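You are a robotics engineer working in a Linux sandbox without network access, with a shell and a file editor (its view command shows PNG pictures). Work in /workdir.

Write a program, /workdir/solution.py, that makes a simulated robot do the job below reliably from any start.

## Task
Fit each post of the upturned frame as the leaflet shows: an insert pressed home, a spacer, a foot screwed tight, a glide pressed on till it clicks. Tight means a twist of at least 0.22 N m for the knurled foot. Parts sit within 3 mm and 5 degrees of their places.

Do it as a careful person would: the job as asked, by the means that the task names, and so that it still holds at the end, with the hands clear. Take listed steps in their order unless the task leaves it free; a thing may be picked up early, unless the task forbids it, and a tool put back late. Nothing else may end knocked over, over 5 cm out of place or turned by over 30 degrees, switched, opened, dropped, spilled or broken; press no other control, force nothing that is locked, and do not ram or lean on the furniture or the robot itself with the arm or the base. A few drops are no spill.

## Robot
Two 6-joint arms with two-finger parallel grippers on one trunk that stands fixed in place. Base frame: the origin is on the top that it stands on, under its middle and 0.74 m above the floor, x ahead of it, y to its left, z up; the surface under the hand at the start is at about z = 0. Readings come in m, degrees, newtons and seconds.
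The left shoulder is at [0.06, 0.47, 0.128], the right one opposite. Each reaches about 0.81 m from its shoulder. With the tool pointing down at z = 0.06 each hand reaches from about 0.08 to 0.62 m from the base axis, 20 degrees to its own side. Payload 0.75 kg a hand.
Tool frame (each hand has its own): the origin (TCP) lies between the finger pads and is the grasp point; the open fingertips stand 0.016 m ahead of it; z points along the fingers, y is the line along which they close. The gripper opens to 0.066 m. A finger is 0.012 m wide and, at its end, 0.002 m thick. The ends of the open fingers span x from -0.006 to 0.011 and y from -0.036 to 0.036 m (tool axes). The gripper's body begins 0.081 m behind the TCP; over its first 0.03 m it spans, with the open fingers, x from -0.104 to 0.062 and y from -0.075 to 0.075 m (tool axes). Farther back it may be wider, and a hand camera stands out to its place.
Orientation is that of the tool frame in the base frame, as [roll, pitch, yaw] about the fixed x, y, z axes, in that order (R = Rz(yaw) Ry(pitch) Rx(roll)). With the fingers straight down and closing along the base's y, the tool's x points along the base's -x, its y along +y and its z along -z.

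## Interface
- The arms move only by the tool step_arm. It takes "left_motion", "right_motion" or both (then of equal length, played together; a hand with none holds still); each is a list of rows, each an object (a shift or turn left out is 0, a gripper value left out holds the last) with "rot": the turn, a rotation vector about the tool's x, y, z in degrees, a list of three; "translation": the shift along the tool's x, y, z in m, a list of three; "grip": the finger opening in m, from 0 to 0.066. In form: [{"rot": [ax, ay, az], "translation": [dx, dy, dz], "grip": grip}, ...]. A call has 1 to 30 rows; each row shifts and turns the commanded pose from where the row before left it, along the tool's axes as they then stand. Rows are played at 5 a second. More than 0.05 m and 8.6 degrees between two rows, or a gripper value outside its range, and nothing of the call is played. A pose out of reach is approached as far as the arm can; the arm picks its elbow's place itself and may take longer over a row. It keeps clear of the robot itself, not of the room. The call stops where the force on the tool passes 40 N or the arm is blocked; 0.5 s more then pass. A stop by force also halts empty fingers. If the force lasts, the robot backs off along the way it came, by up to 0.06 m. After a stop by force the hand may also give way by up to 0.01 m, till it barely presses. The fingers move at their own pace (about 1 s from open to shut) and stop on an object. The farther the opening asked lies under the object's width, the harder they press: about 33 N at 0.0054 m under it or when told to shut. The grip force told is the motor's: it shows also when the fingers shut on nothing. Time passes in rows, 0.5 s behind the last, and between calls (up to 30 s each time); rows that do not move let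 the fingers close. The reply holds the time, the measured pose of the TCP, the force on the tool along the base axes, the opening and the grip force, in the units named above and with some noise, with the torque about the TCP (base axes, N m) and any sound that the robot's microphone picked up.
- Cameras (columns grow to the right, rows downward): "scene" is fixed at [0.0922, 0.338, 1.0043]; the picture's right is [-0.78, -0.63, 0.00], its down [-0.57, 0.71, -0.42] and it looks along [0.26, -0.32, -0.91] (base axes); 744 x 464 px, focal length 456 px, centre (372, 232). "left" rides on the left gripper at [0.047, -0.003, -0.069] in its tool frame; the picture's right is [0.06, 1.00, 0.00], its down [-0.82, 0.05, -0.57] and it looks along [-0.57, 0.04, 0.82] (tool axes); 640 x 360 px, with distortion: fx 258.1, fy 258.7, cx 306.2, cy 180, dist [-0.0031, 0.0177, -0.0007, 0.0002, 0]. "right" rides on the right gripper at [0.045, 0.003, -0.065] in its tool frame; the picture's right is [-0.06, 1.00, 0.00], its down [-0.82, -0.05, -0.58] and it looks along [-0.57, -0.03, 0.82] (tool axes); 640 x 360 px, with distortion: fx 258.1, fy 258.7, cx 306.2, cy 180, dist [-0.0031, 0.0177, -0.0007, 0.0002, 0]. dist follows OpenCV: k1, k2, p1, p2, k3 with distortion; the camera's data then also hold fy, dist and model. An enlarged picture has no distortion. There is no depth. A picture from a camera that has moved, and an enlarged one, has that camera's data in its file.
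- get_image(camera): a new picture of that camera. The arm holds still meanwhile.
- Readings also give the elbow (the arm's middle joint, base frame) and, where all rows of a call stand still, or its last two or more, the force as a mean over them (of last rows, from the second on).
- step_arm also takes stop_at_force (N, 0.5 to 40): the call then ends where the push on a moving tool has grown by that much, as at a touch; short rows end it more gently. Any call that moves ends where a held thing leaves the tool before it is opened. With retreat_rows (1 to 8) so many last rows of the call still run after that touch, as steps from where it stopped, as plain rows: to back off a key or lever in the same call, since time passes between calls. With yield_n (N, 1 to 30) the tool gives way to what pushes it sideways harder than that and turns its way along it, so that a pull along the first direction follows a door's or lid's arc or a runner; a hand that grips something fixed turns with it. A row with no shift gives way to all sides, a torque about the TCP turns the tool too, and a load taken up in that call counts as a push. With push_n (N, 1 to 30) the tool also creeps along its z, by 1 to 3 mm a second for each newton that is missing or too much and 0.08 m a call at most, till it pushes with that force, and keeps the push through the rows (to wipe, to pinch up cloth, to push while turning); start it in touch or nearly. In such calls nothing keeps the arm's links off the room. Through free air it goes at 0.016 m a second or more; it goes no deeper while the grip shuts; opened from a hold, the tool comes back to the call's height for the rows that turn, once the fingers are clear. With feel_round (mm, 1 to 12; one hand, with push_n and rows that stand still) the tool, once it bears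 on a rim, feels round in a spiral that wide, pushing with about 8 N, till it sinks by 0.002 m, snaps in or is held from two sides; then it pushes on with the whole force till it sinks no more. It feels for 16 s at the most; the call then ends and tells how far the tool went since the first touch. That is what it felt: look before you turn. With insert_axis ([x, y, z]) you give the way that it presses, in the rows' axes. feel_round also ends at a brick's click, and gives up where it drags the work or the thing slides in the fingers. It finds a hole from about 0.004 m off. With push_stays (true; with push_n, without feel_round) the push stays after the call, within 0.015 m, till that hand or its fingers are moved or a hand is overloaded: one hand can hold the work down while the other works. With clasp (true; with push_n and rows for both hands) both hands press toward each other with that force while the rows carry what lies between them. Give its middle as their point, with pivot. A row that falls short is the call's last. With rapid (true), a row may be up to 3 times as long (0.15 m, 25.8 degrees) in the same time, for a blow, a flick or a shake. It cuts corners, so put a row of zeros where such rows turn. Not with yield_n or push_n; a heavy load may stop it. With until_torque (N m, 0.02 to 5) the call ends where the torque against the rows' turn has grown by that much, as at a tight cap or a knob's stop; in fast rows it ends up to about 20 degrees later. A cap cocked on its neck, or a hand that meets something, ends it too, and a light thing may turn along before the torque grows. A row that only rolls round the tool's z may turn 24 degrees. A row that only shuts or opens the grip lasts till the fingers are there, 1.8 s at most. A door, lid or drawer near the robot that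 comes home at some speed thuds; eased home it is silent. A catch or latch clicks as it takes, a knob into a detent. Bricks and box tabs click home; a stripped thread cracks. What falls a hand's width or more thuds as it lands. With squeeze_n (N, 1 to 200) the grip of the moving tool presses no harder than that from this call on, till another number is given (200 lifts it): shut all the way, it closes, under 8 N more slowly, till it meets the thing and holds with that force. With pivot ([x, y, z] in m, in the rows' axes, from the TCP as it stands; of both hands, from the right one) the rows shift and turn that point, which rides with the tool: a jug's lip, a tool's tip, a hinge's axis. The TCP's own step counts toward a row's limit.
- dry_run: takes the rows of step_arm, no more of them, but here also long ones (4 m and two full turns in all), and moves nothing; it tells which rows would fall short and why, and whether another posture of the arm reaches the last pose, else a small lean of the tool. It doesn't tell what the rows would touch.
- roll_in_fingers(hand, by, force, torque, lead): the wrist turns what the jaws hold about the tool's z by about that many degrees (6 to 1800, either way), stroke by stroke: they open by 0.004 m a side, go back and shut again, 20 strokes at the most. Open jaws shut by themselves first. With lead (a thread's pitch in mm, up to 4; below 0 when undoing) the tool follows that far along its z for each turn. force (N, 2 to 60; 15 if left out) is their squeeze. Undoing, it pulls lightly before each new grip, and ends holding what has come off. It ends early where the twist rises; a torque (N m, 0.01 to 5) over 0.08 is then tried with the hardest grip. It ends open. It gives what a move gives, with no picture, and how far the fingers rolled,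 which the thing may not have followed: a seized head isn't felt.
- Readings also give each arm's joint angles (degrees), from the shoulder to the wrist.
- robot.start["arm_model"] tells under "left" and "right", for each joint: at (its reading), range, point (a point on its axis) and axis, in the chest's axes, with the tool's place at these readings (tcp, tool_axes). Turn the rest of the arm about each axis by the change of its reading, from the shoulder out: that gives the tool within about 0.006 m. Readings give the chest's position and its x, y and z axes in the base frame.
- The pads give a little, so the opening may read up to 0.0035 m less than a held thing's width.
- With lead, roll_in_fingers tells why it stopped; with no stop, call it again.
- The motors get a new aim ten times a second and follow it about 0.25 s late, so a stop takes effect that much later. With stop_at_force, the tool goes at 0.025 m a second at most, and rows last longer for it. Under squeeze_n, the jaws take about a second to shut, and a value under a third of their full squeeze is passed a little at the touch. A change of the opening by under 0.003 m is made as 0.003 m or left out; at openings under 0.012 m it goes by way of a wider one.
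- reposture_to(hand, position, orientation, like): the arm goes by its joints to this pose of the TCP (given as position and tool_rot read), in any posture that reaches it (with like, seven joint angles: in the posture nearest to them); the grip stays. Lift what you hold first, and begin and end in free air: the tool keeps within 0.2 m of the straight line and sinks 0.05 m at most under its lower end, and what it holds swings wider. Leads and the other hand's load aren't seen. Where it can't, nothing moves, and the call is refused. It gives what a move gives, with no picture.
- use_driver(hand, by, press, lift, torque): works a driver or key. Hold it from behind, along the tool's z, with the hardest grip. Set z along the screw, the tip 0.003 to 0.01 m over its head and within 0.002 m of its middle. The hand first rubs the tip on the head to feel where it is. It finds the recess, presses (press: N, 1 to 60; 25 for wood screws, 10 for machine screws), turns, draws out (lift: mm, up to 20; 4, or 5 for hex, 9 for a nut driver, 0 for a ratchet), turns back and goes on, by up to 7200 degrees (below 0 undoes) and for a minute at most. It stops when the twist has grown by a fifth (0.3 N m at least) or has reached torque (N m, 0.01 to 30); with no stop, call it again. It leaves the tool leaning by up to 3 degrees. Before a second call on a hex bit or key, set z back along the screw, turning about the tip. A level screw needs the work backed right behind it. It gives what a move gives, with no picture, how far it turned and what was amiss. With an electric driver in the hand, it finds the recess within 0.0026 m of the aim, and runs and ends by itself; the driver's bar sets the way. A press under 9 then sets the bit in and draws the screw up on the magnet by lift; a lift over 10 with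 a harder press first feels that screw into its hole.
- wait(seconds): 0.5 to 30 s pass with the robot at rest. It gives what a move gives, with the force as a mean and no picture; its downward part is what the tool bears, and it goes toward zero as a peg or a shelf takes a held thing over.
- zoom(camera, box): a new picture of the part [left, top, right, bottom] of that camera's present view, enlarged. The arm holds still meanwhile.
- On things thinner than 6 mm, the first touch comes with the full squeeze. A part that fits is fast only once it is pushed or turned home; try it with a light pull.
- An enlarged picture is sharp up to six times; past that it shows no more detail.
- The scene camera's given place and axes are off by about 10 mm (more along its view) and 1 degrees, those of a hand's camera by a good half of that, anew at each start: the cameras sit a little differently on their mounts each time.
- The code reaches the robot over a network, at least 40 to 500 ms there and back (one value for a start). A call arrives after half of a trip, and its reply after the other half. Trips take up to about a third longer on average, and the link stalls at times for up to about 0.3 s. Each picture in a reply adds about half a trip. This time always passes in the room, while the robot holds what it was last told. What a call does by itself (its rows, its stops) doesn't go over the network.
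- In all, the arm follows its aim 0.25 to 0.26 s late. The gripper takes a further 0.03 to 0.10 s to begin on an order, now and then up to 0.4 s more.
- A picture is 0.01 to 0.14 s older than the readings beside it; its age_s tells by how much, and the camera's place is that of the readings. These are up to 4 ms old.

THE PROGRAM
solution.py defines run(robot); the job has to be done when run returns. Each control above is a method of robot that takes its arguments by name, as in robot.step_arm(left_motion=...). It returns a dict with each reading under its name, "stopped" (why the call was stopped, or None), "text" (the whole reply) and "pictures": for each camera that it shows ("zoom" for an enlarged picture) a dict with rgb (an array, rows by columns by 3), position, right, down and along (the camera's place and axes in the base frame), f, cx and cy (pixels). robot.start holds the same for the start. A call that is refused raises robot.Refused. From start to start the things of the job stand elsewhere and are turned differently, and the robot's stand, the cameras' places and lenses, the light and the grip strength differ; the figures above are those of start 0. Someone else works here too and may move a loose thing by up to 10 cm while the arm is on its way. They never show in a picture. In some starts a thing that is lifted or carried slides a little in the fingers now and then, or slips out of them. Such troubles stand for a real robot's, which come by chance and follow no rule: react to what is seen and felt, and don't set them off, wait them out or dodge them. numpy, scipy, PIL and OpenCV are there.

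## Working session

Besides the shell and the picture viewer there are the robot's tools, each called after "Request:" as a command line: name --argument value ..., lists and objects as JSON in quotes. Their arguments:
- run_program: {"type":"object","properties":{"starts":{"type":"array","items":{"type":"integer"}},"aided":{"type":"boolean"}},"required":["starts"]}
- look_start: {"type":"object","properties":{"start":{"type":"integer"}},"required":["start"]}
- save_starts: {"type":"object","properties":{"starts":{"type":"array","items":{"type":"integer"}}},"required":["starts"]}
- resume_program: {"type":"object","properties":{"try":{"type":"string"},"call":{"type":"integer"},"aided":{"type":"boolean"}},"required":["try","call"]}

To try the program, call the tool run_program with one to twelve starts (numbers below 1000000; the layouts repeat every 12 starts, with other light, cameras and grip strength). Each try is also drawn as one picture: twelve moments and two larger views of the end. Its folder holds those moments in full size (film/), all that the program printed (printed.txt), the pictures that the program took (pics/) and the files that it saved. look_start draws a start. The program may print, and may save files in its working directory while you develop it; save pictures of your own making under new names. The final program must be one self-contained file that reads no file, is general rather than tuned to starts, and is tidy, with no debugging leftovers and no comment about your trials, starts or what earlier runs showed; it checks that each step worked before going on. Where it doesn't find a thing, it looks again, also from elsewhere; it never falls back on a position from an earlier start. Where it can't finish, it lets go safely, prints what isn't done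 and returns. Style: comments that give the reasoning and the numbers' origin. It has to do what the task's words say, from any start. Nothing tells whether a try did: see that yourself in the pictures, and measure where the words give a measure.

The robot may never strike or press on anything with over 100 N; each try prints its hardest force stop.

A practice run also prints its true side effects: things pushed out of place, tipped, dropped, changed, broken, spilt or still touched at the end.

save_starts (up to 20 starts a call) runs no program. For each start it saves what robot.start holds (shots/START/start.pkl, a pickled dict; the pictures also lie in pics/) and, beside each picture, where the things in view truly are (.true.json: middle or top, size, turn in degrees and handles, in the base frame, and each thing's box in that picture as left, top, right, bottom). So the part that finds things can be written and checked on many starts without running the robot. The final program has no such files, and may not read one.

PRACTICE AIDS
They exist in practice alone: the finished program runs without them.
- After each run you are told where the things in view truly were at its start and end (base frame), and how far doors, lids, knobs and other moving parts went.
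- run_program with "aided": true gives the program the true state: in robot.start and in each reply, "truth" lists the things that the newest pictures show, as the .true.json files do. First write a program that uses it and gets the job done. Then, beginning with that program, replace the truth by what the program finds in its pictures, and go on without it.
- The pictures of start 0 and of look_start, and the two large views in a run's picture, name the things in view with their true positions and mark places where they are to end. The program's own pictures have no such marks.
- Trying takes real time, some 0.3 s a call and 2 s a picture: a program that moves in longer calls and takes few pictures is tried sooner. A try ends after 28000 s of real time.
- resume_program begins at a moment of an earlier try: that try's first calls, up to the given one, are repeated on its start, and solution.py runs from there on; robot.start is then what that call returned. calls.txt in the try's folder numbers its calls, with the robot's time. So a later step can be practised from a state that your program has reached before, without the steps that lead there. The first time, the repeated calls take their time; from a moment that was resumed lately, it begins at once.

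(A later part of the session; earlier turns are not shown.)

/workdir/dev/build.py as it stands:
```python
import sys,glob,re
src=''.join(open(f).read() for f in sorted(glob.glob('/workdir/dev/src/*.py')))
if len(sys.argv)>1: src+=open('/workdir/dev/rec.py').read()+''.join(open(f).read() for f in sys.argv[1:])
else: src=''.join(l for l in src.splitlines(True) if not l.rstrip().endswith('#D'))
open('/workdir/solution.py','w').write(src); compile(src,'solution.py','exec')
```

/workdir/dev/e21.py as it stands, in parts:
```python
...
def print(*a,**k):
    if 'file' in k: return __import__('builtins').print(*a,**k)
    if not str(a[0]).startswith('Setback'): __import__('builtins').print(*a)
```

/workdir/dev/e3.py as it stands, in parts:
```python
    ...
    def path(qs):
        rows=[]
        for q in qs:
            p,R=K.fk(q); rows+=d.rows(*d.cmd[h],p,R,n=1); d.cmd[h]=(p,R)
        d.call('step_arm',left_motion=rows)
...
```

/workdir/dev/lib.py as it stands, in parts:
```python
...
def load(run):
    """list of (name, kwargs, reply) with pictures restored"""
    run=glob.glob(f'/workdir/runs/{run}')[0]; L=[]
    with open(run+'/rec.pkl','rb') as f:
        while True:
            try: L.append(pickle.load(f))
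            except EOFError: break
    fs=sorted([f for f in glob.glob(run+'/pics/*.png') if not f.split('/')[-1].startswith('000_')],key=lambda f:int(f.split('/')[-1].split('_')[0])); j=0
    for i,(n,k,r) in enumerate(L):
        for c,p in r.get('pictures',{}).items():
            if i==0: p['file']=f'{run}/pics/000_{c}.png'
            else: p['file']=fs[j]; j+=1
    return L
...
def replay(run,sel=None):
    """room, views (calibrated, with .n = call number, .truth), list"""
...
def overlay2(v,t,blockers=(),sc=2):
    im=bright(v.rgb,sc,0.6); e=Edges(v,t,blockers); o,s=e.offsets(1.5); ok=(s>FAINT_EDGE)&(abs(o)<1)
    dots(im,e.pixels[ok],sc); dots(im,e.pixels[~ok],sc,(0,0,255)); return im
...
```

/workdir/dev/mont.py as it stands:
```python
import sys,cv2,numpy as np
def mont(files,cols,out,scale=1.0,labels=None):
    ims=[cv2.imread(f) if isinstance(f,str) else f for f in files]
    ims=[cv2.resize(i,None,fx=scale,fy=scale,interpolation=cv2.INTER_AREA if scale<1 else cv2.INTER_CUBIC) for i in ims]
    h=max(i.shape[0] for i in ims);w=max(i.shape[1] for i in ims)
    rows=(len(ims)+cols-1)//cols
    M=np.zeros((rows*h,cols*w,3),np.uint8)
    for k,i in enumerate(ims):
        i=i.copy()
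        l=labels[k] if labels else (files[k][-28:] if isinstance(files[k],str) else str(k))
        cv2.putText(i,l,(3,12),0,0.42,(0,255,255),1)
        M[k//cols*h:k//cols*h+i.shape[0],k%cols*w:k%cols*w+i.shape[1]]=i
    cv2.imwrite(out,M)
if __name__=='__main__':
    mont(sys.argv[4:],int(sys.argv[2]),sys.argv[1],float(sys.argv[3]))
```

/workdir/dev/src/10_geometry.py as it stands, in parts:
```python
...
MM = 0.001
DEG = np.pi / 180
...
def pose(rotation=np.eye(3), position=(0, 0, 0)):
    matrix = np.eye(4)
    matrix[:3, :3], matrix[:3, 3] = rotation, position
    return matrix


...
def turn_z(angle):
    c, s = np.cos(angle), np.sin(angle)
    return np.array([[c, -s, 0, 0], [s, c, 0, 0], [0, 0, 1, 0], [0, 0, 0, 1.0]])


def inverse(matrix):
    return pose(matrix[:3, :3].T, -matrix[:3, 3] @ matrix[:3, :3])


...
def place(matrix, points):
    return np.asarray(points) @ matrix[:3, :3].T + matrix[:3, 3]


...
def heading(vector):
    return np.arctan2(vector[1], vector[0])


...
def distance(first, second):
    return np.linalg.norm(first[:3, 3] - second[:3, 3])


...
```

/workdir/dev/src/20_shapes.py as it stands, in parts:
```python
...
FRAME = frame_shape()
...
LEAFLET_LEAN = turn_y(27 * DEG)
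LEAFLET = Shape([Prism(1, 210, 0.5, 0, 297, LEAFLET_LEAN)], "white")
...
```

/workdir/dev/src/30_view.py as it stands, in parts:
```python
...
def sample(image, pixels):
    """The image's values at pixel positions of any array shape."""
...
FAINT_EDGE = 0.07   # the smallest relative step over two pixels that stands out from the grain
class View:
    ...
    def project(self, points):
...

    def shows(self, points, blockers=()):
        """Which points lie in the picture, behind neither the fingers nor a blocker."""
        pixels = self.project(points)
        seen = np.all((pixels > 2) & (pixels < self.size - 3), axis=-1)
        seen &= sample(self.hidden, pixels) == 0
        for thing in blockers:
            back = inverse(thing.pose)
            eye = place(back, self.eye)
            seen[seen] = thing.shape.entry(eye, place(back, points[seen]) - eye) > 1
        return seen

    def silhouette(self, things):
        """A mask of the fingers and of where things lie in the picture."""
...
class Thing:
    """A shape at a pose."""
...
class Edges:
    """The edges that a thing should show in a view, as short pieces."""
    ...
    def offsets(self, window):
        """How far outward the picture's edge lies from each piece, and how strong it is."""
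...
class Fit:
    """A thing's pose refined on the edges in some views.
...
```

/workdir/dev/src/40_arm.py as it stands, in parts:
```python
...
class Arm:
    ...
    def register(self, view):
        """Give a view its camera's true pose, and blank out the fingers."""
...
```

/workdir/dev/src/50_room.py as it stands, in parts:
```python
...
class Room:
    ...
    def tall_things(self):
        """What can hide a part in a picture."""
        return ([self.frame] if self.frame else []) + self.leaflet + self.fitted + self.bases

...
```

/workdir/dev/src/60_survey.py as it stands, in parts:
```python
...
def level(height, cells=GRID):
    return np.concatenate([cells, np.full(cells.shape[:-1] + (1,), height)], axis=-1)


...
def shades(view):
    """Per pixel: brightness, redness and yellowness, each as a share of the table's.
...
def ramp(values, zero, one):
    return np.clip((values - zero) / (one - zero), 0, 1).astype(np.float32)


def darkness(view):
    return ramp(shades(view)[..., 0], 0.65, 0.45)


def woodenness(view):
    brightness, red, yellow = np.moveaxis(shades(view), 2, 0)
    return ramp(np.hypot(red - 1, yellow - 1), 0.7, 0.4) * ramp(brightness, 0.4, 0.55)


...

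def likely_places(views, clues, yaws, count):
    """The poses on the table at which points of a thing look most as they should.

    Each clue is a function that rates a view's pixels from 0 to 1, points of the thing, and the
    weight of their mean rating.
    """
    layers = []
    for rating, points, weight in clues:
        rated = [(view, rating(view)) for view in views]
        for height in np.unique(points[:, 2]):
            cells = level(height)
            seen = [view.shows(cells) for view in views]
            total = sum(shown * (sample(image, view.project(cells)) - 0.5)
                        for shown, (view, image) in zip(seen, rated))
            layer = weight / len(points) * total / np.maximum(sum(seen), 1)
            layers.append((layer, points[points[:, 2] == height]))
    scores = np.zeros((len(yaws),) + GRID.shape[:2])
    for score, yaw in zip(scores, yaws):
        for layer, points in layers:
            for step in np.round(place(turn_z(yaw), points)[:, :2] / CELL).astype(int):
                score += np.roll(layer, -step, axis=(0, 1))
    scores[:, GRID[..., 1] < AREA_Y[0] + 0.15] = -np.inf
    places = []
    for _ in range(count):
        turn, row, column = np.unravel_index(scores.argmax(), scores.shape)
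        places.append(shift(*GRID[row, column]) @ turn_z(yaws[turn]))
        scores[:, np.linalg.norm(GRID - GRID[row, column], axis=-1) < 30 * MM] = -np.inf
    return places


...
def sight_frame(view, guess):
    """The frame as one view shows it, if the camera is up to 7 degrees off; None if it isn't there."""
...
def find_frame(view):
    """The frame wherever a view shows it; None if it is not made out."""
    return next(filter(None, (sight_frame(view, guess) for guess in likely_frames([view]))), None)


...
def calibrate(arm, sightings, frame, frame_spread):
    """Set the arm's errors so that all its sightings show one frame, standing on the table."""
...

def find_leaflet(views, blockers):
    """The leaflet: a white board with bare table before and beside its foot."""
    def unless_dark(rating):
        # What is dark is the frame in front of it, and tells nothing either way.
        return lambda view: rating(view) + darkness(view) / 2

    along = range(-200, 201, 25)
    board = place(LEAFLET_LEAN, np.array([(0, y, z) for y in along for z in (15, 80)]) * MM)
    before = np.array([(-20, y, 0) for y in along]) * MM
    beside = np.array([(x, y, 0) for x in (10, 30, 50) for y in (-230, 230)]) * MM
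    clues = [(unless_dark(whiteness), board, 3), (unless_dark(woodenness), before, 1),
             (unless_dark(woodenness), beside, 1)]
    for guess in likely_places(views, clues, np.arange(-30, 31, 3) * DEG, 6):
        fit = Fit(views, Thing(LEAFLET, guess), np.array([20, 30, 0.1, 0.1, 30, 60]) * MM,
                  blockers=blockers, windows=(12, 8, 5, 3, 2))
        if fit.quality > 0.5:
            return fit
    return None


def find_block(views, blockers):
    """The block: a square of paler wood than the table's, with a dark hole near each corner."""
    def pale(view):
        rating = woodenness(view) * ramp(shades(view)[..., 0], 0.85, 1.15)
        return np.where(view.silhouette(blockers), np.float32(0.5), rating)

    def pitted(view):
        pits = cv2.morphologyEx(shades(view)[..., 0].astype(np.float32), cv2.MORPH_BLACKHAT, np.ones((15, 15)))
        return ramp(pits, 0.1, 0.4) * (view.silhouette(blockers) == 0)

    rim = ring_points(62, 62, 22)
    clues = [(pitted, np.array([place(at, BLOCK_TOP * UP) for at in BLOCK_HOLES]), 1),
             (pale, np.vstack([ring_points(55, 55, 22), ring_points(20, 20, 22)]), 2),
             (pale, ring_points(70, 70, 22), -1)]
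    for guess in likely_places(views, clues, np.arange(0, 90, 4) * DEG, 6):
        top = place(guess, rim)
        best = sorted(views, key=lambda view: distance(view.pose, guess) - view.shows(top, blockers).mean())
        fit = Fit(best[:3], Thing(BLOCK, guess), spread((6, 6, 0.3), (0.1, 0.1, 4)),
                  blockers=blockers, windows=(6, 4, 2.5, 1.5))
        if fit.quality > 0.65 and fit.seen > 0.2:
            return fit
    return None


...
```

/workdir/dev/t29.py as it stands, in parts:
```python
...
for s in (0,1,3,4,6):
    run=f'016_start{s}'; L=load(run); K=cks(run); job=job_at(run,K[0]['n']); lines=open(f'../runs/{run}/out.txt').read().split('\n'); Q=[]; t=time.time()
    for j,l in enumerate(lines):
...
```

```bash
cd /workdir; grep -n "LEAFLET" dev/src/20_shapes.py; grep -n "LEAFLET_LEAN =" -B6 -A8 dev/src/20_shapes.py; cat > /tmp/w/h11.py <<'E'
exec(open('/workdir/dev/lib.py').read())
run=sys.argv[1]
room,V,L=replay(run)
lf=room.leaflet[0]
tr=[t for n,k,r in L for t in r.get('truth') or [] if 'leaflet' in t['name']]; print(tr[:1], lf.pose[:3,3])
ims=[]
for v in V:
    e=Edges(v,lf,[room.frame])
    if len(e.pixels)>40:
        o,s=e.offsets(2); ok=(s>FAINT_EDGE)&(abs(o)<1); print(v.n,v.arm.side,len(o),round(ok.mean(),2),round(((s>FAINT_EDGE)&(abs(o)<2)).mean(),2),end=' | ')
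        im=overlay2(v,lf,[room.frame],sc=1); cv2.putText(im,str(v.n),(5,20),0,.7,(0,255,255),2); ims.append((len(o),im))
ims=[im for _,im in sorted(ims,key=lambda x:-x[0])[:8]]
cv2.imwrite('/tmp/w/a.png',np.vstack([np.hstack(ims[i:i+2]) for i in range(0,8,2)]))
E
python /tmp/w/h11.py 027_start27
```

```text
172:LEAFLET_LEAN = turn_y(27 * DEG)
173:LEAFLET = Shape([Prism(1, 210, 0.5, 0, 297, LEAFLET_LEAN)], "white")
174:LEAFLET_STAND = Shape([Prism(45, 205, 1, -60, 200, LEAFLET_LEAN @ shift(46 * MM)),
166-    return Shape(solids, "black", lowest=14)
167-
168-
169-FRAME = frame_shape()
170-
171-# The leaflet is an A3 board that leans back; its origin is the middle of its foot.
172:LEAFLET_LEAN = turn_y(27 * DEG)
173-LEAFLET = Shape([Prism(1, 210, 0.5, 0, 297, LEAFLET_LEAN)], "white")
174-LEAFLET_STAND = Shape([Prism(45, 205, 1, -60, 200, LEAFLET_LEAN @ shift(46 * MM)),
175-                       Prism(50, 205, 1, 0, 90, shift(140 * MM))])
176-
177-# The robot's pole and an arm's base (plate, drum, shoulder and motor box), as the cameras see them.
178-POLE = Shape([disc(50, 0, 50), disc(22, 0, 900)])
179-ARM_BASE = Shape([disc(105, 0, 8), disc(68, 0, 90), disc(50, 0, 150), Prism(65, 55, 5, 0, 60, shift(-135 * MM))])
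180-
[] [0.5313 0.1361 0.0007]
6 left 73 0.78 0.95 | 18 left 115 0.79 0.99 | 27 left 59 0.81 1.0 | 31 left 79 0.2 0.85 | 36 left 115 0.57 1.0 | 40 left 151 0.93 1.0 | 44 left 45 0.24 1.0 | 48 left 56 0.77 0.84 | 52 left 80 0.74 0.9 | 56 left 105 0.36 0.86 | 66 right 180 0.41 0.67 | 70 right 45 0.78 0.89 | 74 right 145 0.23 0.9 | 78 right 113 0.27 0.87 | 82 right 114 0.29 0.97 | 90 right 51 0.02 0.33 | 98 right 56 0.3 0.79 | 102 right 137 0.18 0.74 | 120 left 239 0.45 0.54 | 132 left 205 0.42 0.59 | 138 right 221 0.55 0.86 | 144 left 166 0.67 0.86 | 150 right 41 0.54 0.66 | 156 left 164 0.81 0.99 | 160 left 267 0.83 0.92 | 168 left 243 0.38 0.68 | 180 left 178 0.8 0.98 | 
```

View /tmp/w/a.png

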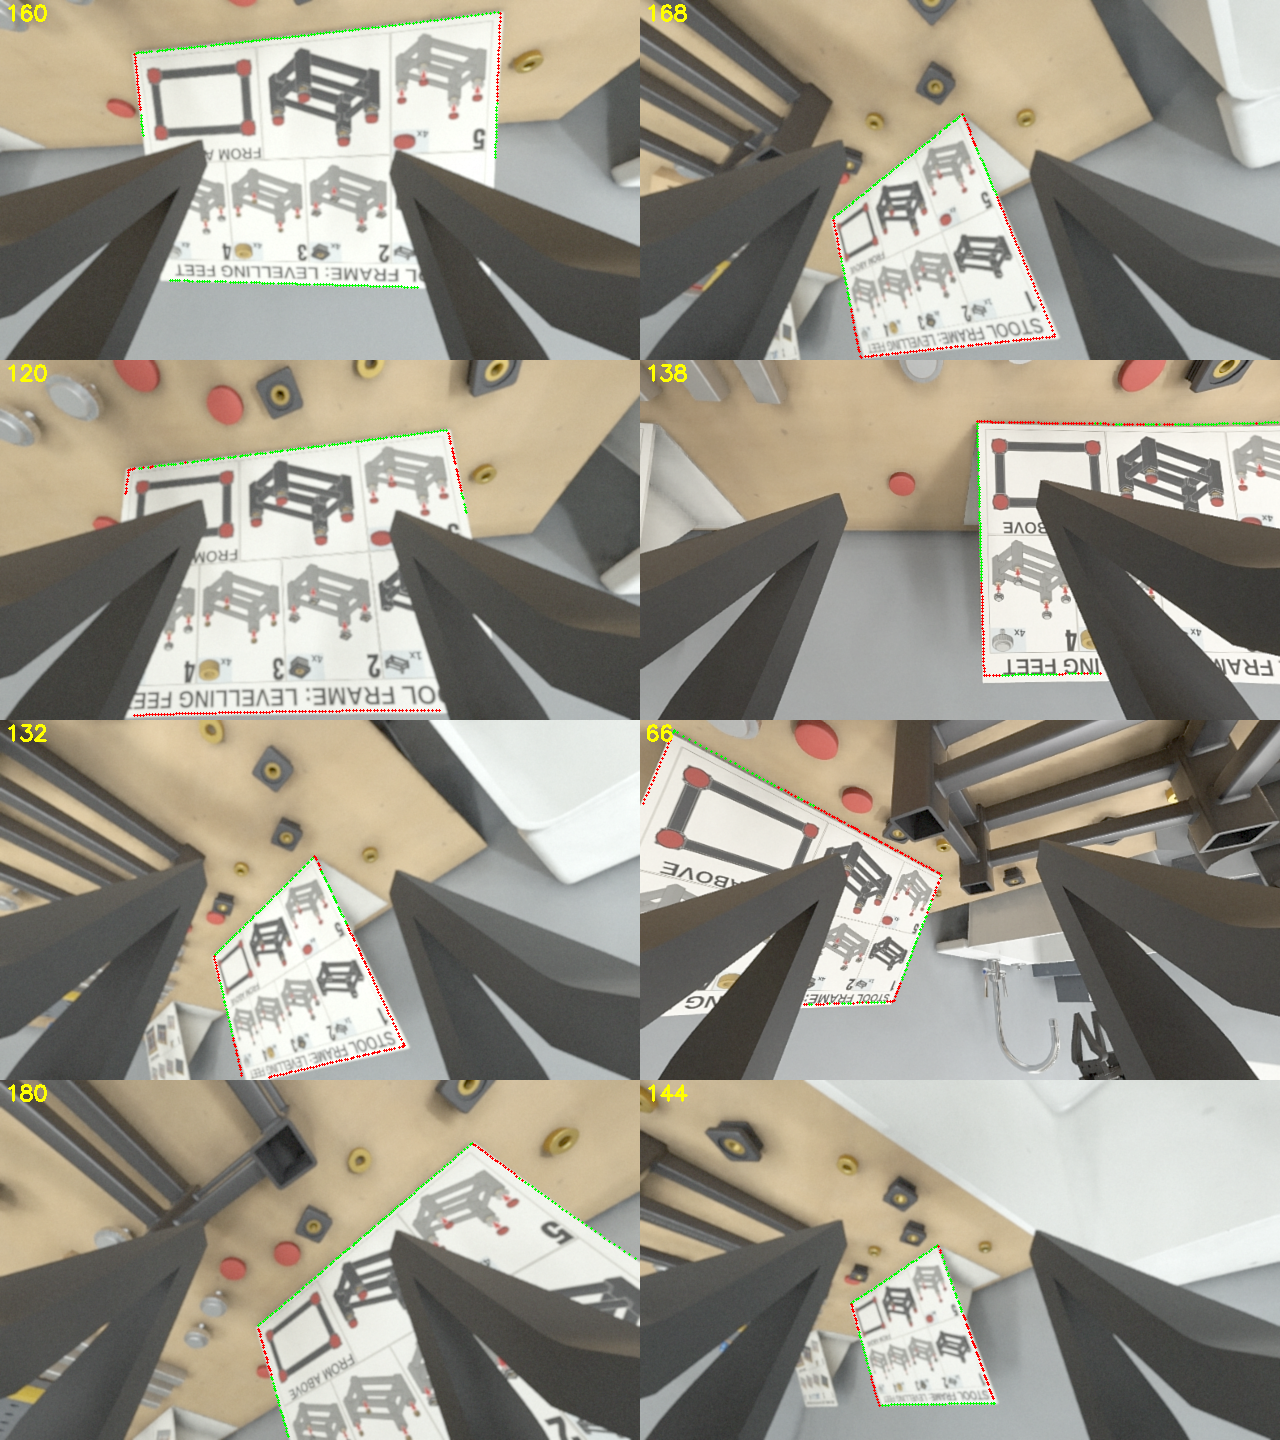

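```bash
cd /workdir; export OMP_NUM_THREADS=1; cat > /tmp/w/h12.py <<'E'
exec(open('/workdir/dev/lib.py').read())
for run in sys.argv[1:]:
    n=int([l for l in open(glob.glob(f'/workdir/runs/{run}')[0]+'/out.txt') if ' survey ' in l][0].split()[0])
    room,V,L=replay(run,sel=range(n+1)); lf=room.leaflet[0].pose
    k=max(i for i in range(len(V)) if V[i].arm.side=='right' and i<30 and all(v.arm.side=='right' for v in V[i-5:i+1]))
    views=V[:min(k+2,len(V))]; blockers=[room.frame]
    def unless_dark(rating): return lambda view: rating(view) + darkness(view) / 2
    along = range(-200, 201, 25)
    board = place(LEAFLET_LEAN, np.array([(0, y, z) for y in along for z in (15, 80)]) * MM)
    before = np.array([(-20, y, 0) for y in along]) * MM
    beside = np.array([(x, y, 0) for x in (10, 30, 50) for y in (-230, 230)]) * MM
    clues = [(unless_dark(whiteness), board, 3), (unless_dark(woodenness), before, 1), (unless_dark(woodenness), beside, 1)]
    out=[]
    for guess in likely_places(views, clues, np.arange(-30, 31, 3) * DEG, 4):
        fit = Fit(views, Thing(LEAFLET, guess), np.array([20, 30, 0.1, 0.1, 30, 60]) * MM, blockers=blockers, windows=(12, 8, 5, 3, 2))
        o,s=np.hstack([Edges(v,fit,blockers).offsets(3) for v in views])
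        out.append('%3d/%3d %.2f %.2f'%(distance(guess,lf)*1e3,distance(fit.pose,lf)*1e3,fit.quality,((s>FAINT_EDGE)&(abs(o)<3)).mean()))
    print(run,len(views),' | '.join(out),flush=True)
E
(python /tmp/w/h12.py 027_start27 027_start37 027_start38 027_start39 027_start36 027_start40 > /tmp/w/o1.txt 2>&1 &) ; python /tmp/w/h12.py 025_start13 024_start12 024_start15 026_start19 026_start35 025_start21 025_start22 024_start18 ; cat /tmp/w/o1.txt
```

```text
025_start13 27   7/  0 0.66 0.97 |  36/ 29 0.57 0.76 |  29/  0 0.66 0.97 |  58/ 49 0.58 0.77
024_start12 24   1/  0 0.64 0.97 |  35/ 31 0.51 0.69 |  29/  3 0.53 0.88 |  65/ 35 0.45 0.65
024_start15 28  11/  0 0.54 0.91 |  29/  1 0.53 0.91 |  41/ 32 0.43 0.70 |  71/ 56 0.37 0.61
026_start19 21   0/  0 0.71 0.96 |  50/ 32 0.60 0.75 |  29/ 13 0.60 0.77 |  85/ 84 0.46 0.57
026_start35 22   1/  0 0.68 0.97 |  34/ 31 0.63 0.81 |  31/  5 0.65 0.89 |  79/ 79 0.55 0.68
025_start21 22   2/  0 0.66 0.96 |  33/ 31 0.52 0.72 |  32/ 22 0.46 0.66 |  62/ 56 0.22 0.45
025_start22 21   6/  0 0.63 0.98 |  33/ 31 0.52 0.70 |  27/  9 0.54 0.80 |  63/ 57 0.45 0.60
024_start18 19   1/  0 0.64 0.98 |  31/ 31 0.51 0.73 |  34/ 14 0.48 0.80 |  61/ 52 0.44 0.64
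027_start27 28   9/  1 0.44 0.99 |  31/  1 0.48 0.96 |  49/ 38 0.34 0.64 |  61/ 51 0.39 0.73
027_start37 28  11/  5 0.46 0.91 |  43/ 33 0.41 0.77 |  27/  0 0.48 0.89 |  83/ 75 0.37 0.66
027_start38 24 164/159 0.15 0.35 | 143/138 0.17 0.44 | 168/164 0.16 0.35 | 193/194 0.17 0.34
027_start39 25   4/  0 0.56 0.95 |  31/  3 0.49 0.89 |  40/ 32 0.46 0.74 |  69/ 60 0.39 0.62
027_start36 21   1/  0 0.67 0.99 |  29/ 10 0.53 0.79 |  35/ 31 0.46 0.65 |  65/ 54 0.42 0.59
027_start40 21   1/  0 0.63 0.98 |  28/ 31 0.59 0.83 |  32/ 11 0.54 0.80 | 218/218 0.20 0.44
```

```bash
cd /workdir; export OMP_NUM_THREADS=1; cat > /tmp/w/h13.py <<'E'
exec(open('/workdir/dev/lib.py').read())
for run in sys.argv[1:]:
    txt=open(glob.glob(f'/workdir/runs/{run}')[0]+'/out.txt').read().split('\n'); st={l.split()[1]:int(l.split()[2]) for l in txt if l.startswith('stage')}
    room,V,L=replay(run); F=room.frame.pose; print(run)
    for side,a,b,sp in (('left',st['frame'],st['left'],30*MM),('right',st['left'],st['right'],.3*MM)):
        arm=room.arms[side=='right']; true=arm.errors.copy(); views=V[a:b]
        info=[]
        for v in views:
            f=Fit([v],Thing(FRAME,F),np.r_[np.full(3,5*MM),np.full(3,2*DEG)]); info.append((f.quality,f.seen,np.linalg.norm(place(f.pose,[0,0,.1])-place(F,[0,0,.1]))*1e3))
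        arm.errors=np.zeros(15); arm.calibrated=False; S=[]; frame=F
        for v,i in zip(views,info):
            arm.register(v); fit=sight_frame(v,frame); how='g'
            if not fit: fit=find_frame(v); how='f' if fit else '-'
            s='  %s %d cal q%.2f s%.2f d%.1f '%(side,v.n,*i)+how
            if fit:
                seen = fit.pose if fit.pose[:3, 0] @ frame[:3, 0] > 0 else fit.pose @ turn_z(np.pi)
                S.append((v, inverse(v.pose) @ seen, fit.information)); frame,m=calibrate(arm,S,frame,sp); s+=' q%.2f s%.2f '%(fit.quality,fit.seen)+(str(m.round(1)) if v is views[-1] else '%.1f'%m[-1])
            if side=='right': print(s)
        arm.errors=true; arm.calibrated=True
E
python /tmp/w/h13.py 027_start27 027_start37 027_start39
```

```text
027_start27
  right 62 cal q0.80 s0.69 d0.5 g q0.76 s0.55 0.2
  right 66 cal q0.87 s0.54 d0.5 g q0.88 s0.50 0.2
  right 70 cal q0.75 s0.90 d0.8 g q0.73 s0.72 5.2
  right 74 cal q0.91 s0.59 d0.6 g q0.91 s0.50 0.8
  right 78 cal q0.73 s0.73 d0.9 g q0.75 s0.50 2.7
  right 82 cal q0.88 s0.44 d1.9 -
  right 86 cal q0.83 s0.74 d1.0 g q0.79 s0.60 1.7
  right 90 cal q0.89 s0.62 d0.9 g q0.92 s0.52 7.6
  right 94 cal q0.72 s0.71 d0.6 g q0.73 s0.56 2.9
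  right 98 cal q0.81 s0.72 d2.3 g q0.82 s0.69 3.4
  right 102 cal q0.83 s0.59 d0.8 g q0.93 s0.45 2.0
  right 106 cal q0.80 s0.83 d1.5 g q0.81 s0.77 1.5
  right 110 cal q0.78 s0.75 d1.0 g q0.79 s0.66 3.2
  right 114 cal q0.75 s0.85 d0.5 g q0.77 s0.76 [1.2 1.3 7.7 1.1 3.8 1.8 7.  3.4 3.4 2.1 1.1 3.2 1.4]
027_start37
  right 62 cal q0.86 s0.90 d1.3 g q0.85 s0.72 0.1
  right 66 cal q0.86 s0.84 d2.1 g q0.87 s0.69 1.3
  right 70 cal q0.80 s0.62 d0.1 g q0.79 s0.58 1.0
  right 74 cal q0.83 s0.52 d1.5 -
  right 78 cal q0.85 s0.93 d0.7 g q0.83 s0.84 0.4
  right 82 cal q0.72 s0.64 d2.3 -
  right 86 cal q0.84 s0.80 d1.0 g q0.87 s0.61 1.0
  right 90 cal q0.85 s0.77 d1.3 g q0.79 s0.54 3.6
  right 94 cal q0.65 s0.56 d1.8 -
  right 98 cal q0.78 s0.76 d2.1 g q0.81 s0.67 5.3
  right 102 cal q0.83 s0.61 d0.5 g q0.74 s0.53 5.1
  right 106 cal q0.84 s0.80 d1.6 g q0.87 s0.73 4.2
  right 110 cal q0.71 s0.49 d1.4 -
  right 114 cal q0.84 s0.72 d3.5 g q0.83 s0.61 [3.1 2.  1.3 1.7 2.1 3.5 5.  5.5 4.4 5.8]
027_start39
  right 52 cal q0.80 s0.83 d1.1 g q0.81 s0.74 0.1
  right 56 cal q0.81 s0.64 d1.0 g q0.86 s0.47 2.4
  right 60 cal q0.69 s0.80 d1.8 g q0.70 s0.69 1.8
  right 64 cal q0.88 s0.36 d1.5 -
  right 68 cal q0.69 s0.87 d0.7 -
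  right 72 cal q0.86 s0.90 d0.5 g q0.85 s0.77 0.8
  right 76 cal q0.79 s0.73 d0.4 g q0.80 s0.62 1.2
  right 80 cal q0.80 s0.40 d0.9 -
  right 84 cal q0.89 s0.56 d0.4 g q0.92 s0.51 2.5
  right 88 cal q0.80 s0.65 d1.2 g q0.83 s0.50 1.6
  right 92 cal q0.79 s0.77 d1.4 g q0.80 s0.68 3.4
  right 96 cal q0.91 s0.63 d1.9 g q0.93 s0.51 2.2
  right 100 cal q0.70 s0.65 d1.7 g q0.75 s0.55 3.4
  right 104 cal q0.73 s0.85 d2.2 g q0.76 s0.77 [3.1 3.2 3.1 1.1 1.6 2.4 2.4 2.7 3.2 3.3 2. ]
```

```bash
cd /workdir; export OMP_NUM_THREADS=1; cat > /tmp/w/h14.py <<'E'
exec(open('/workdir/dev/lib.py').read())
for run in sys.argv[1:]:
    n=int([l for l in open(glob.glob(f'/workdir/runs/{run}')[0]+'/out.txt') if ' survey ' in l][0].split()[0])
    room,V,L=replay(run,sel=range(n+1)); lf=room.leaflet[0].pose
    views=V; blockers=[room.frame]
    def unless_dark(rating): return lambda view: rating(view) + darkness(view) / 2
    along = range(-200, 201, 25)
    board = place(LEAFLET_LEAN, np.array([(0, y, z) for y in along for z in (15, 80)]) * MM)
    before = np.array([(-20, y, 0) for y in along]) * MM
    beside = np.array([(x, y, 0) for x in (10, 30, 50) for y in (-230, 230)]) * MM
    clues = [(unless_dark(whiteness), board, 3), (unless_dark(woodenness), before, 1), (unless_dark(woodenness), beside, 1)]
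    print(run,len(views),lf[:2,3],[(np.round(g[:2,3],3).tolist(),round(heading(g[:,0])/DEG)) for g in likely_places(views, clues, np.arange(-30, 31, 3) * DEG, 6)],flush=True)
    if run.endswith('38'):
        ims=[]
        for v in V:
            if v.shows(place(lf,board),blockers).mean()>.3:
                ims.append(np.hstack([cv2.resize(x,(320,180)) for x in (v.rgb[:,:,::-1],cv2.cvtColor((unless_dark(whiteness)(v).clip(0,1)*255).astype(np.uint8),cv2.COLOR_GRAY2BGR))]))
        ims=(ims+[ims[0]*0]*12)[:12]
        cv2.imwrite('/tmp/w/a.png',np.vstack([np.hstack(ims[i:i+2]) for i in range(0,12,2)]))
E
python /tmp/w/h14.py 027_start38 026_start26 024_start14 020_start2 020_start10 025_start22
```

```text
027_start38 24 [0.5362 0.1128] [([0.69, 0.055], -27), ([0.68, 0.105], -30), ([0.68, 0.025], -30), ([0.69, -0.005], -27), ([0.54, 0.12], 0), ([0.69, 0.145], -27)]
026_start26 20 [0.5358 0.1142] [([0.69, 0.09], -27), ([0.535, 0.115], 0), ([0.7, 0.305], 27), ([0.69, 0.125], -27), ([0.68, 0.035], -30), ([0.68, 0.21], -30)]
024_start14 19 [0.5369 0.114 ] [([0.69, 0.095], -27), ([0.535, 0.115], 0), ([0.69, 0.065], -27), ([0.69, 0.035], -27), ([0.68, 0.225], 30), ([0.69, 0.13], -27)]
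020_start2 19 [0.5368 0.1141] [([0.69, 0.09], -27), ([0.535, 0.115], 0), ([0.68, 0.045], -30), ([0.69, 0.13], -27), ([0.5, 0.16], -15), ([0.7, 0.015], -27)]
020_start10 21 [0.5348 0.1726] [([0.53, 0.175], 0), ([0.53, 0.21], -3), ([0.53, 0.145], 3), ([0.535, 0.24], -3), ([0.53, 0.095], 3), ([0.69, 0.17], -27)]
025_start22 21 [0.5356 0.1715] [([0.53, 0.175], 0), ([0.54, 0.205], 0), ([0.53, 0.145], 3), ([0.535, 0.235], -3), ([0.53, 0.095], 3), ([0.54, 0.265], -6)]
```

View /tmp/w/a.png

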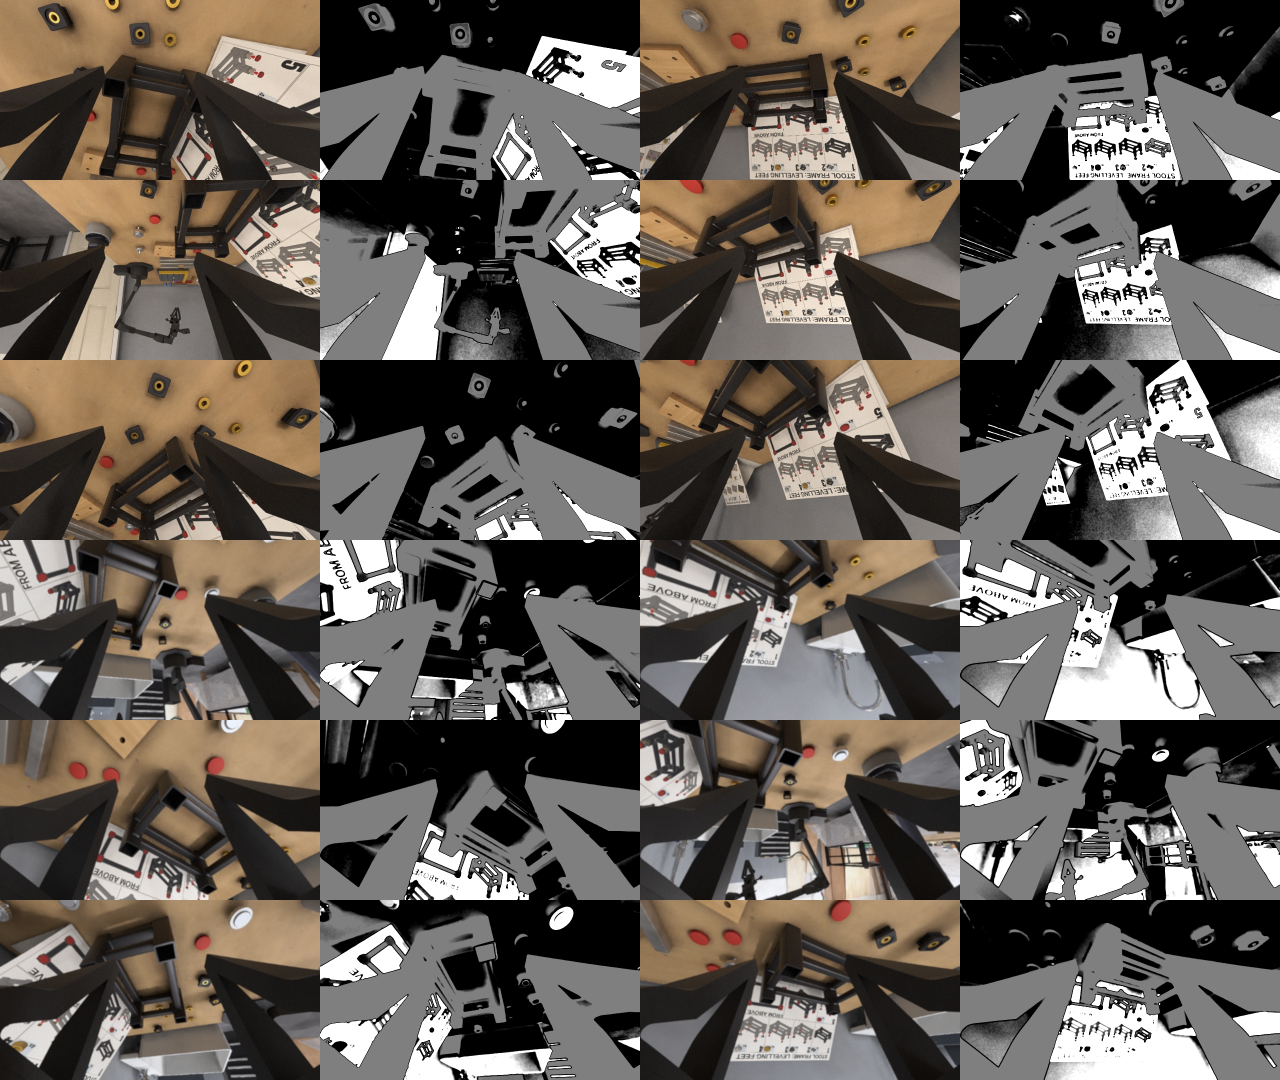

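```bash
cd /workdir; export OMP_NUM_THREADS=1; cat > /tmp/w/p12.py <<'E'
import sys; sys.path.insert(0,'/workdir/dev'); from ed import *
f='60_survey'
cut(f,'def likely_places(','    scores = np.zeros((len(yaws),)','''def likely_places(views, clues, yaws, count, blockers=()):
    """The poses on the table at which points of a thing look most as they should.

    Each clue is a function that rates a view's pixels from 0 to 1, points of the thing, and the
    weight of their mean rating.
    """
    layers, masks = [], [view.silhouette(blockers) for view in views]
    for rating, points, weight in clues:
        images = [rating(view) for view in views]
        for height in np.unique(points[:, 2]):
            cells, total, sightings = level(height), 0, 0
            for view, image, mask in zip(views, images, masks):
                pixels = view.project(cells)
                seen = view.frames(pixels) & (sample(mask, pixels) == 0)
                total, sightings = total + seen * (sample(image, pixels) - 0.5), sightings + seen
            layers.append((weight / len(points) * total / np.maximum(sightings, 1), points[points[:, 2] == height]))
''')
cut(f,'def find_leaflet(','def find_block(','''def find_leaflet(views, blockers):
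    """The leaflet: a white board with bare table before and beside its foot."""
    along = range(-200, 201, 25)
    board = place(LEAFLET_LEAN, np.array([(0, y, z) for y in along for z in (15, 80, 280)]) * MM)
    before = np.array([(-20, y, 0) for y in along]) * MM
    beside = np.array([(x, y, 0) for x in (10, 30, 50) for y in (-230, 230)]) * MM
    clues = [(whiteness, board, 3), (woodenness, before, 1), (woodenness, beside, 1)]
    for guess in likely_places(views, clues, np.arange(-30, 31, 3) * DEG, 8, blockers):
        fit = Fit(views, Thing(LEAFLET, guess), np.array([20, 30, 0.1, 0.1, 30, 60]) * MM,
                  blockers=blockers, windows=(12, 8, 5, 3, 2))
        # So far from the frame, the views agree to only 2 or 3 pixels.
        offsets, strengths = np.hstack([Edges(view, fit, blockers).offsets(3) for view in views])
        P('  leaflet',guess[:2,3],fit.pose[:2,3],round(np.mean((strengths > FAINT_EDGE) & (np.abs(offsets) < 3)),2)) #D
        if np.mean((strengths > FAINT_EDGE) & (np.abs(offsets) < 3)) > 0.85:
            return fit
    return None


''')
sub(f,'''        rating = woodenness(view) * ramp(shades(view)[..., 0], 0.85, 1.15)
        return np.where(view.silhouette(blockers), np.float32(0.5), rating)
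''','''        return woodenness(view) * ramp(shades(view)[..., 0], 0.85, 1.15)
''')
sub(f,'''        return ramp(pits, 0.1, 0.4) * (view.silhouette(blockers) == 0)
''','''        return ramp(pits, 0.1, 0.4)
''')
sub(f,'likely_places(views, clues, np.arange(0, 90, 4) * DEG, 6):','likely_places(views, clues, np.arange(0, 90, 4) * DEG, 6, blockers):')
sub('30_view','''    def shows(self, points, blockers=()):
        """Which points lie in the picture, behind neither the fingers nor a blocker."""
        pixels = self.project(points)
        seen = np.all((pixels > 2) & (pixels < self.size - 3), axis=-1)
        seen &= sample(self.hidden, pixels) == 0
''','''    def frames(self, pixels):
        return np.all((pixels > 2) & (pixels < self.size - 3), axis=-1)

    def shows(self, points, blockers=()):
        """Which points lie in the picture, behind neither the fingers nor a blocker."""
        pixels = self.project(points)
        seen = self.frames(pixels) & (sample(self.hidden, pixels) == 0)
'''.replace('frames','contains'))
sub(f,'view.frames(pixels)','view.contains(pixels)')
E
python /tmp/w/p12.py; cat > /tmp/w/h15.py <<'E'
exec(open('/workdir/dev/lib.py').read())
import time
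LOG=[]
def P(*a): LOG.append(a)
for run in sys.argv[1:]:
    txt=open(glob.glob(f'/workdir/runs/{run}')[0]+'/out.txt').read().split('\n')
    n=int([l for l in txt if ' survey ' in l][0].split()[0])
    room,V,L=replay(run,sel=range(n+1)); lf=room.leaflet[0].pose
    k=max(i for i in range(len(V)) if i<28 and all(v.arm.side=='right' for v in V[i-6:i+1]) and i>6)
    views=V[:min(k+1,len(V))]; LOG.clear(); t=time.time()
    f=find_leaflet(views,[room.frame]); t1=time.time()-t
    b=find_block(views,room.tall_things())
    print(run,len(views),f and round(distance(f.pose,lf)*1e3),[x[-1].item() for x in LOG],'block',b and (b.pose[:2,3].round(3).tolist(),round(float(b.quality),2)),round(t1,1),flush=True)
E
(python /tmp/w/h15.py 027_start27 027_start37 027_start38 027_start39 027_start36 027_start40 026_start26 024_start14 020_start2 020_start10 025_start22 020_start11 025_start23 > /tmp/w/o1.txt 2>&1 &) ; python /tmp/w/h15.py 025_start13 024_start12 024_start15 026_start19 026_start35 025_start21 024_start18 024_start17 024_start28 025_start20 026_start24 026_start31 020_start8 020_start9; sleep 5; cat /tmp/w/o1.txt
```

```text
025_start13 26 0 [0.97] block None 1.9
024_start12 23 0 [0.97] block None 1.6
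024_start15 27 0 [0.93] block ([0.289, -0.172], 0.97) 1.9
026_start19 21 0 [0.96] block ([0.294, -0.168], 0.96) 1.5
026_start35 22 5 [0.8, 0.82, 0.66, 0.68, 0.9] block ([0.273, -0.165], 0.87) 3.2
025_start21 21 0 [0.98] block ([0.307, -0.114], 0.97) 1.4
024_start18 18 1 [0.98] block ([0.299, -0.066], 0.9) 1.3
024_start17 20 0 [0.93] block ([0.186, -0.144], 0.81) 1.4
024_start28 20 0 [0.96] block ([0.284, -0.074], 0.98) 1.5
025_start20 18 1 [0.98] block ([0.302, -0.166], 0.97) 1.4
026_start24 20 0 [0.97] block ([0.276, -0.205], 0.91) 1.4
026_start31 21 0 [0.99] block ([0.294, -0.168], 0.97) 1.5
020_start8 21 0 [0.98] block ([0.303, -0.166], 0.93) 1.5
020_start9 19 1 [0.98] block ([0.307, -0.114], 0.96) 1.3
027_start27 27 1 [0.98] block ([0.289, -0.171], 0.85) 1.9
027_start37 27 5 [0.93] block ([0.315, -0.178], 0.77) 1.8
027_start38 23 0 [0.94] block ([0.268, -0.186], 0.93) 1.6
027_start39 25 0 [0.95] block ([0.29, -0.172], 0.94) 1.8
027_start36 20 0 [0.98] block ([0.275, -0.205], 0.83) 1.5
027_start40 21 0 [0.98] block ([0.285, -0.073], 0.97) 1.5
026_start26 20 0 [0.94] block ([0.268, -0.186], 0.97) 1.5
024_start14 18 0 [0.96] block ([0.269, -0.185], 0.96) 1.4
020_start2 18 0 [0.96] block ([0.269, -0.185], 0.96) 1.3
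020_start10 20 1 [0.99] block ([0.296, -0.115], 0.97) 1.5
025_start22 20 0 [0.98] block ([0.296, -0.115], 0.97) 1.4
020_start11 22 0 [0.99] block ([0.274, -0.165], 0.83) 1.5
025_start23 23 0 [0.98] block ([0.274, -0.166], 0.87) 1.5
```

```bash
cd /workdir; export OMP_NUM_THREADS=1; cat > /tmp/w/h16.py <<'E'
exec(open('/workdir/dev/lib.py').read())
_F=Fit
class Fit(_F):
    def __init__(s,views,thing,*a,**k):
        _F.__init__(s,views,thing,*a,**k); print('   ',thing.pose[:2,3].round(3),round(heading(thing.pose[:,0])/DEG),'->',s.pose[:2,3].round(3),round(s.quality,2),round(s.seen,2))
for run in sys.argv[1:]:
    txt=open(glob.glob(f'/workdir/runs/{run}')[0]+'/out.txt').read().split('\n')
    n=int([l for l in txt if ' survey ' in l][0].split()[0])
    room,V,L=replay(run,sel=range(n+1)); room.bases=room.bases
    for k in (len(V)-3,len(V)):
        print(run,k); b=find_block(V[:k],room.tall_things())
E
python /tmp/w/h16.py 025_start13 024_start12
```

```text
025_start13 25
    [ 0.315 -0.175] 84 -> [ 0.318 -0.175] 0.63 0.52
    [ 0.325 -0.205] 40 -> [ 0.326 -0.21 ] 0.1 0.45
    [ 0.385 -0.185] 80 -> [ 0.389 -0.187] 0.25 0.66
    [0.19 0.43] 56 -> [0.192 0.43 ] 0.12 0.86
    [-0.005  0.095] 36 -> [-0.003  0.102] 0.04 0.64
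    [0.005 0.365] 88 -> [0.002 0.367] 0.05 0.54
025_start13 28
    [ 0.315 -0.175] 84 -> [ 0.318 -0.175] 0.72 0.51
024_start12 25
    [ 0.275 -0.205] 8 -> [ 0.275 -0.206] 0.62 0.79
    [ 0.265 -0.235] 44 -> [ 0.266 -0.237] 0.16 0.84
    [ 0.205 -0.215] 8 -> [ 0.204 -0.215] 0.28 0.58
    [0.205 0.39 ] 44 -> [0.204 0.393] 0.14 0.78
    [0.005 0.29 ] 88 -> [-0.005  0.291] 0.28 1.0
    [ 0.24  -0.215] 12 -> [ 0.24 -0.21] 0.22 0.69
024_start12 28
    [ 0.275 -0.205] 8 -> [ 0.274 -0.204] 0.59 0.73
    [ 0.205 -0.215] 8 -> [ 0.205 -0.215] 0.28 0.76
    [ 0.265 -0.235] 40 -> [ 0.265 -0.236] 0.1 0.78
    [0.205 0.39 ] 44 -> [0.204 0.393] 0.14 0.78
    [0.005 0.285] 88 -> [-0.01   0.288] 0.31 1.0
    [0.005 0.33 ] 88 -> [-0.006  0.331] 0.29 1.0
```

```bash
cd /workdir/dev; python - <<'E'
import sys; sys.path.insert(0,'/workdir/dev'); from ed import *
sub('60_survey','if fit.quality > 0.65 and fit.seen > 0.2:','if fit.quality > 0.5 and fit.seen > 0.2:')
E
python build.py e0.py
```

```text
(no output)
```

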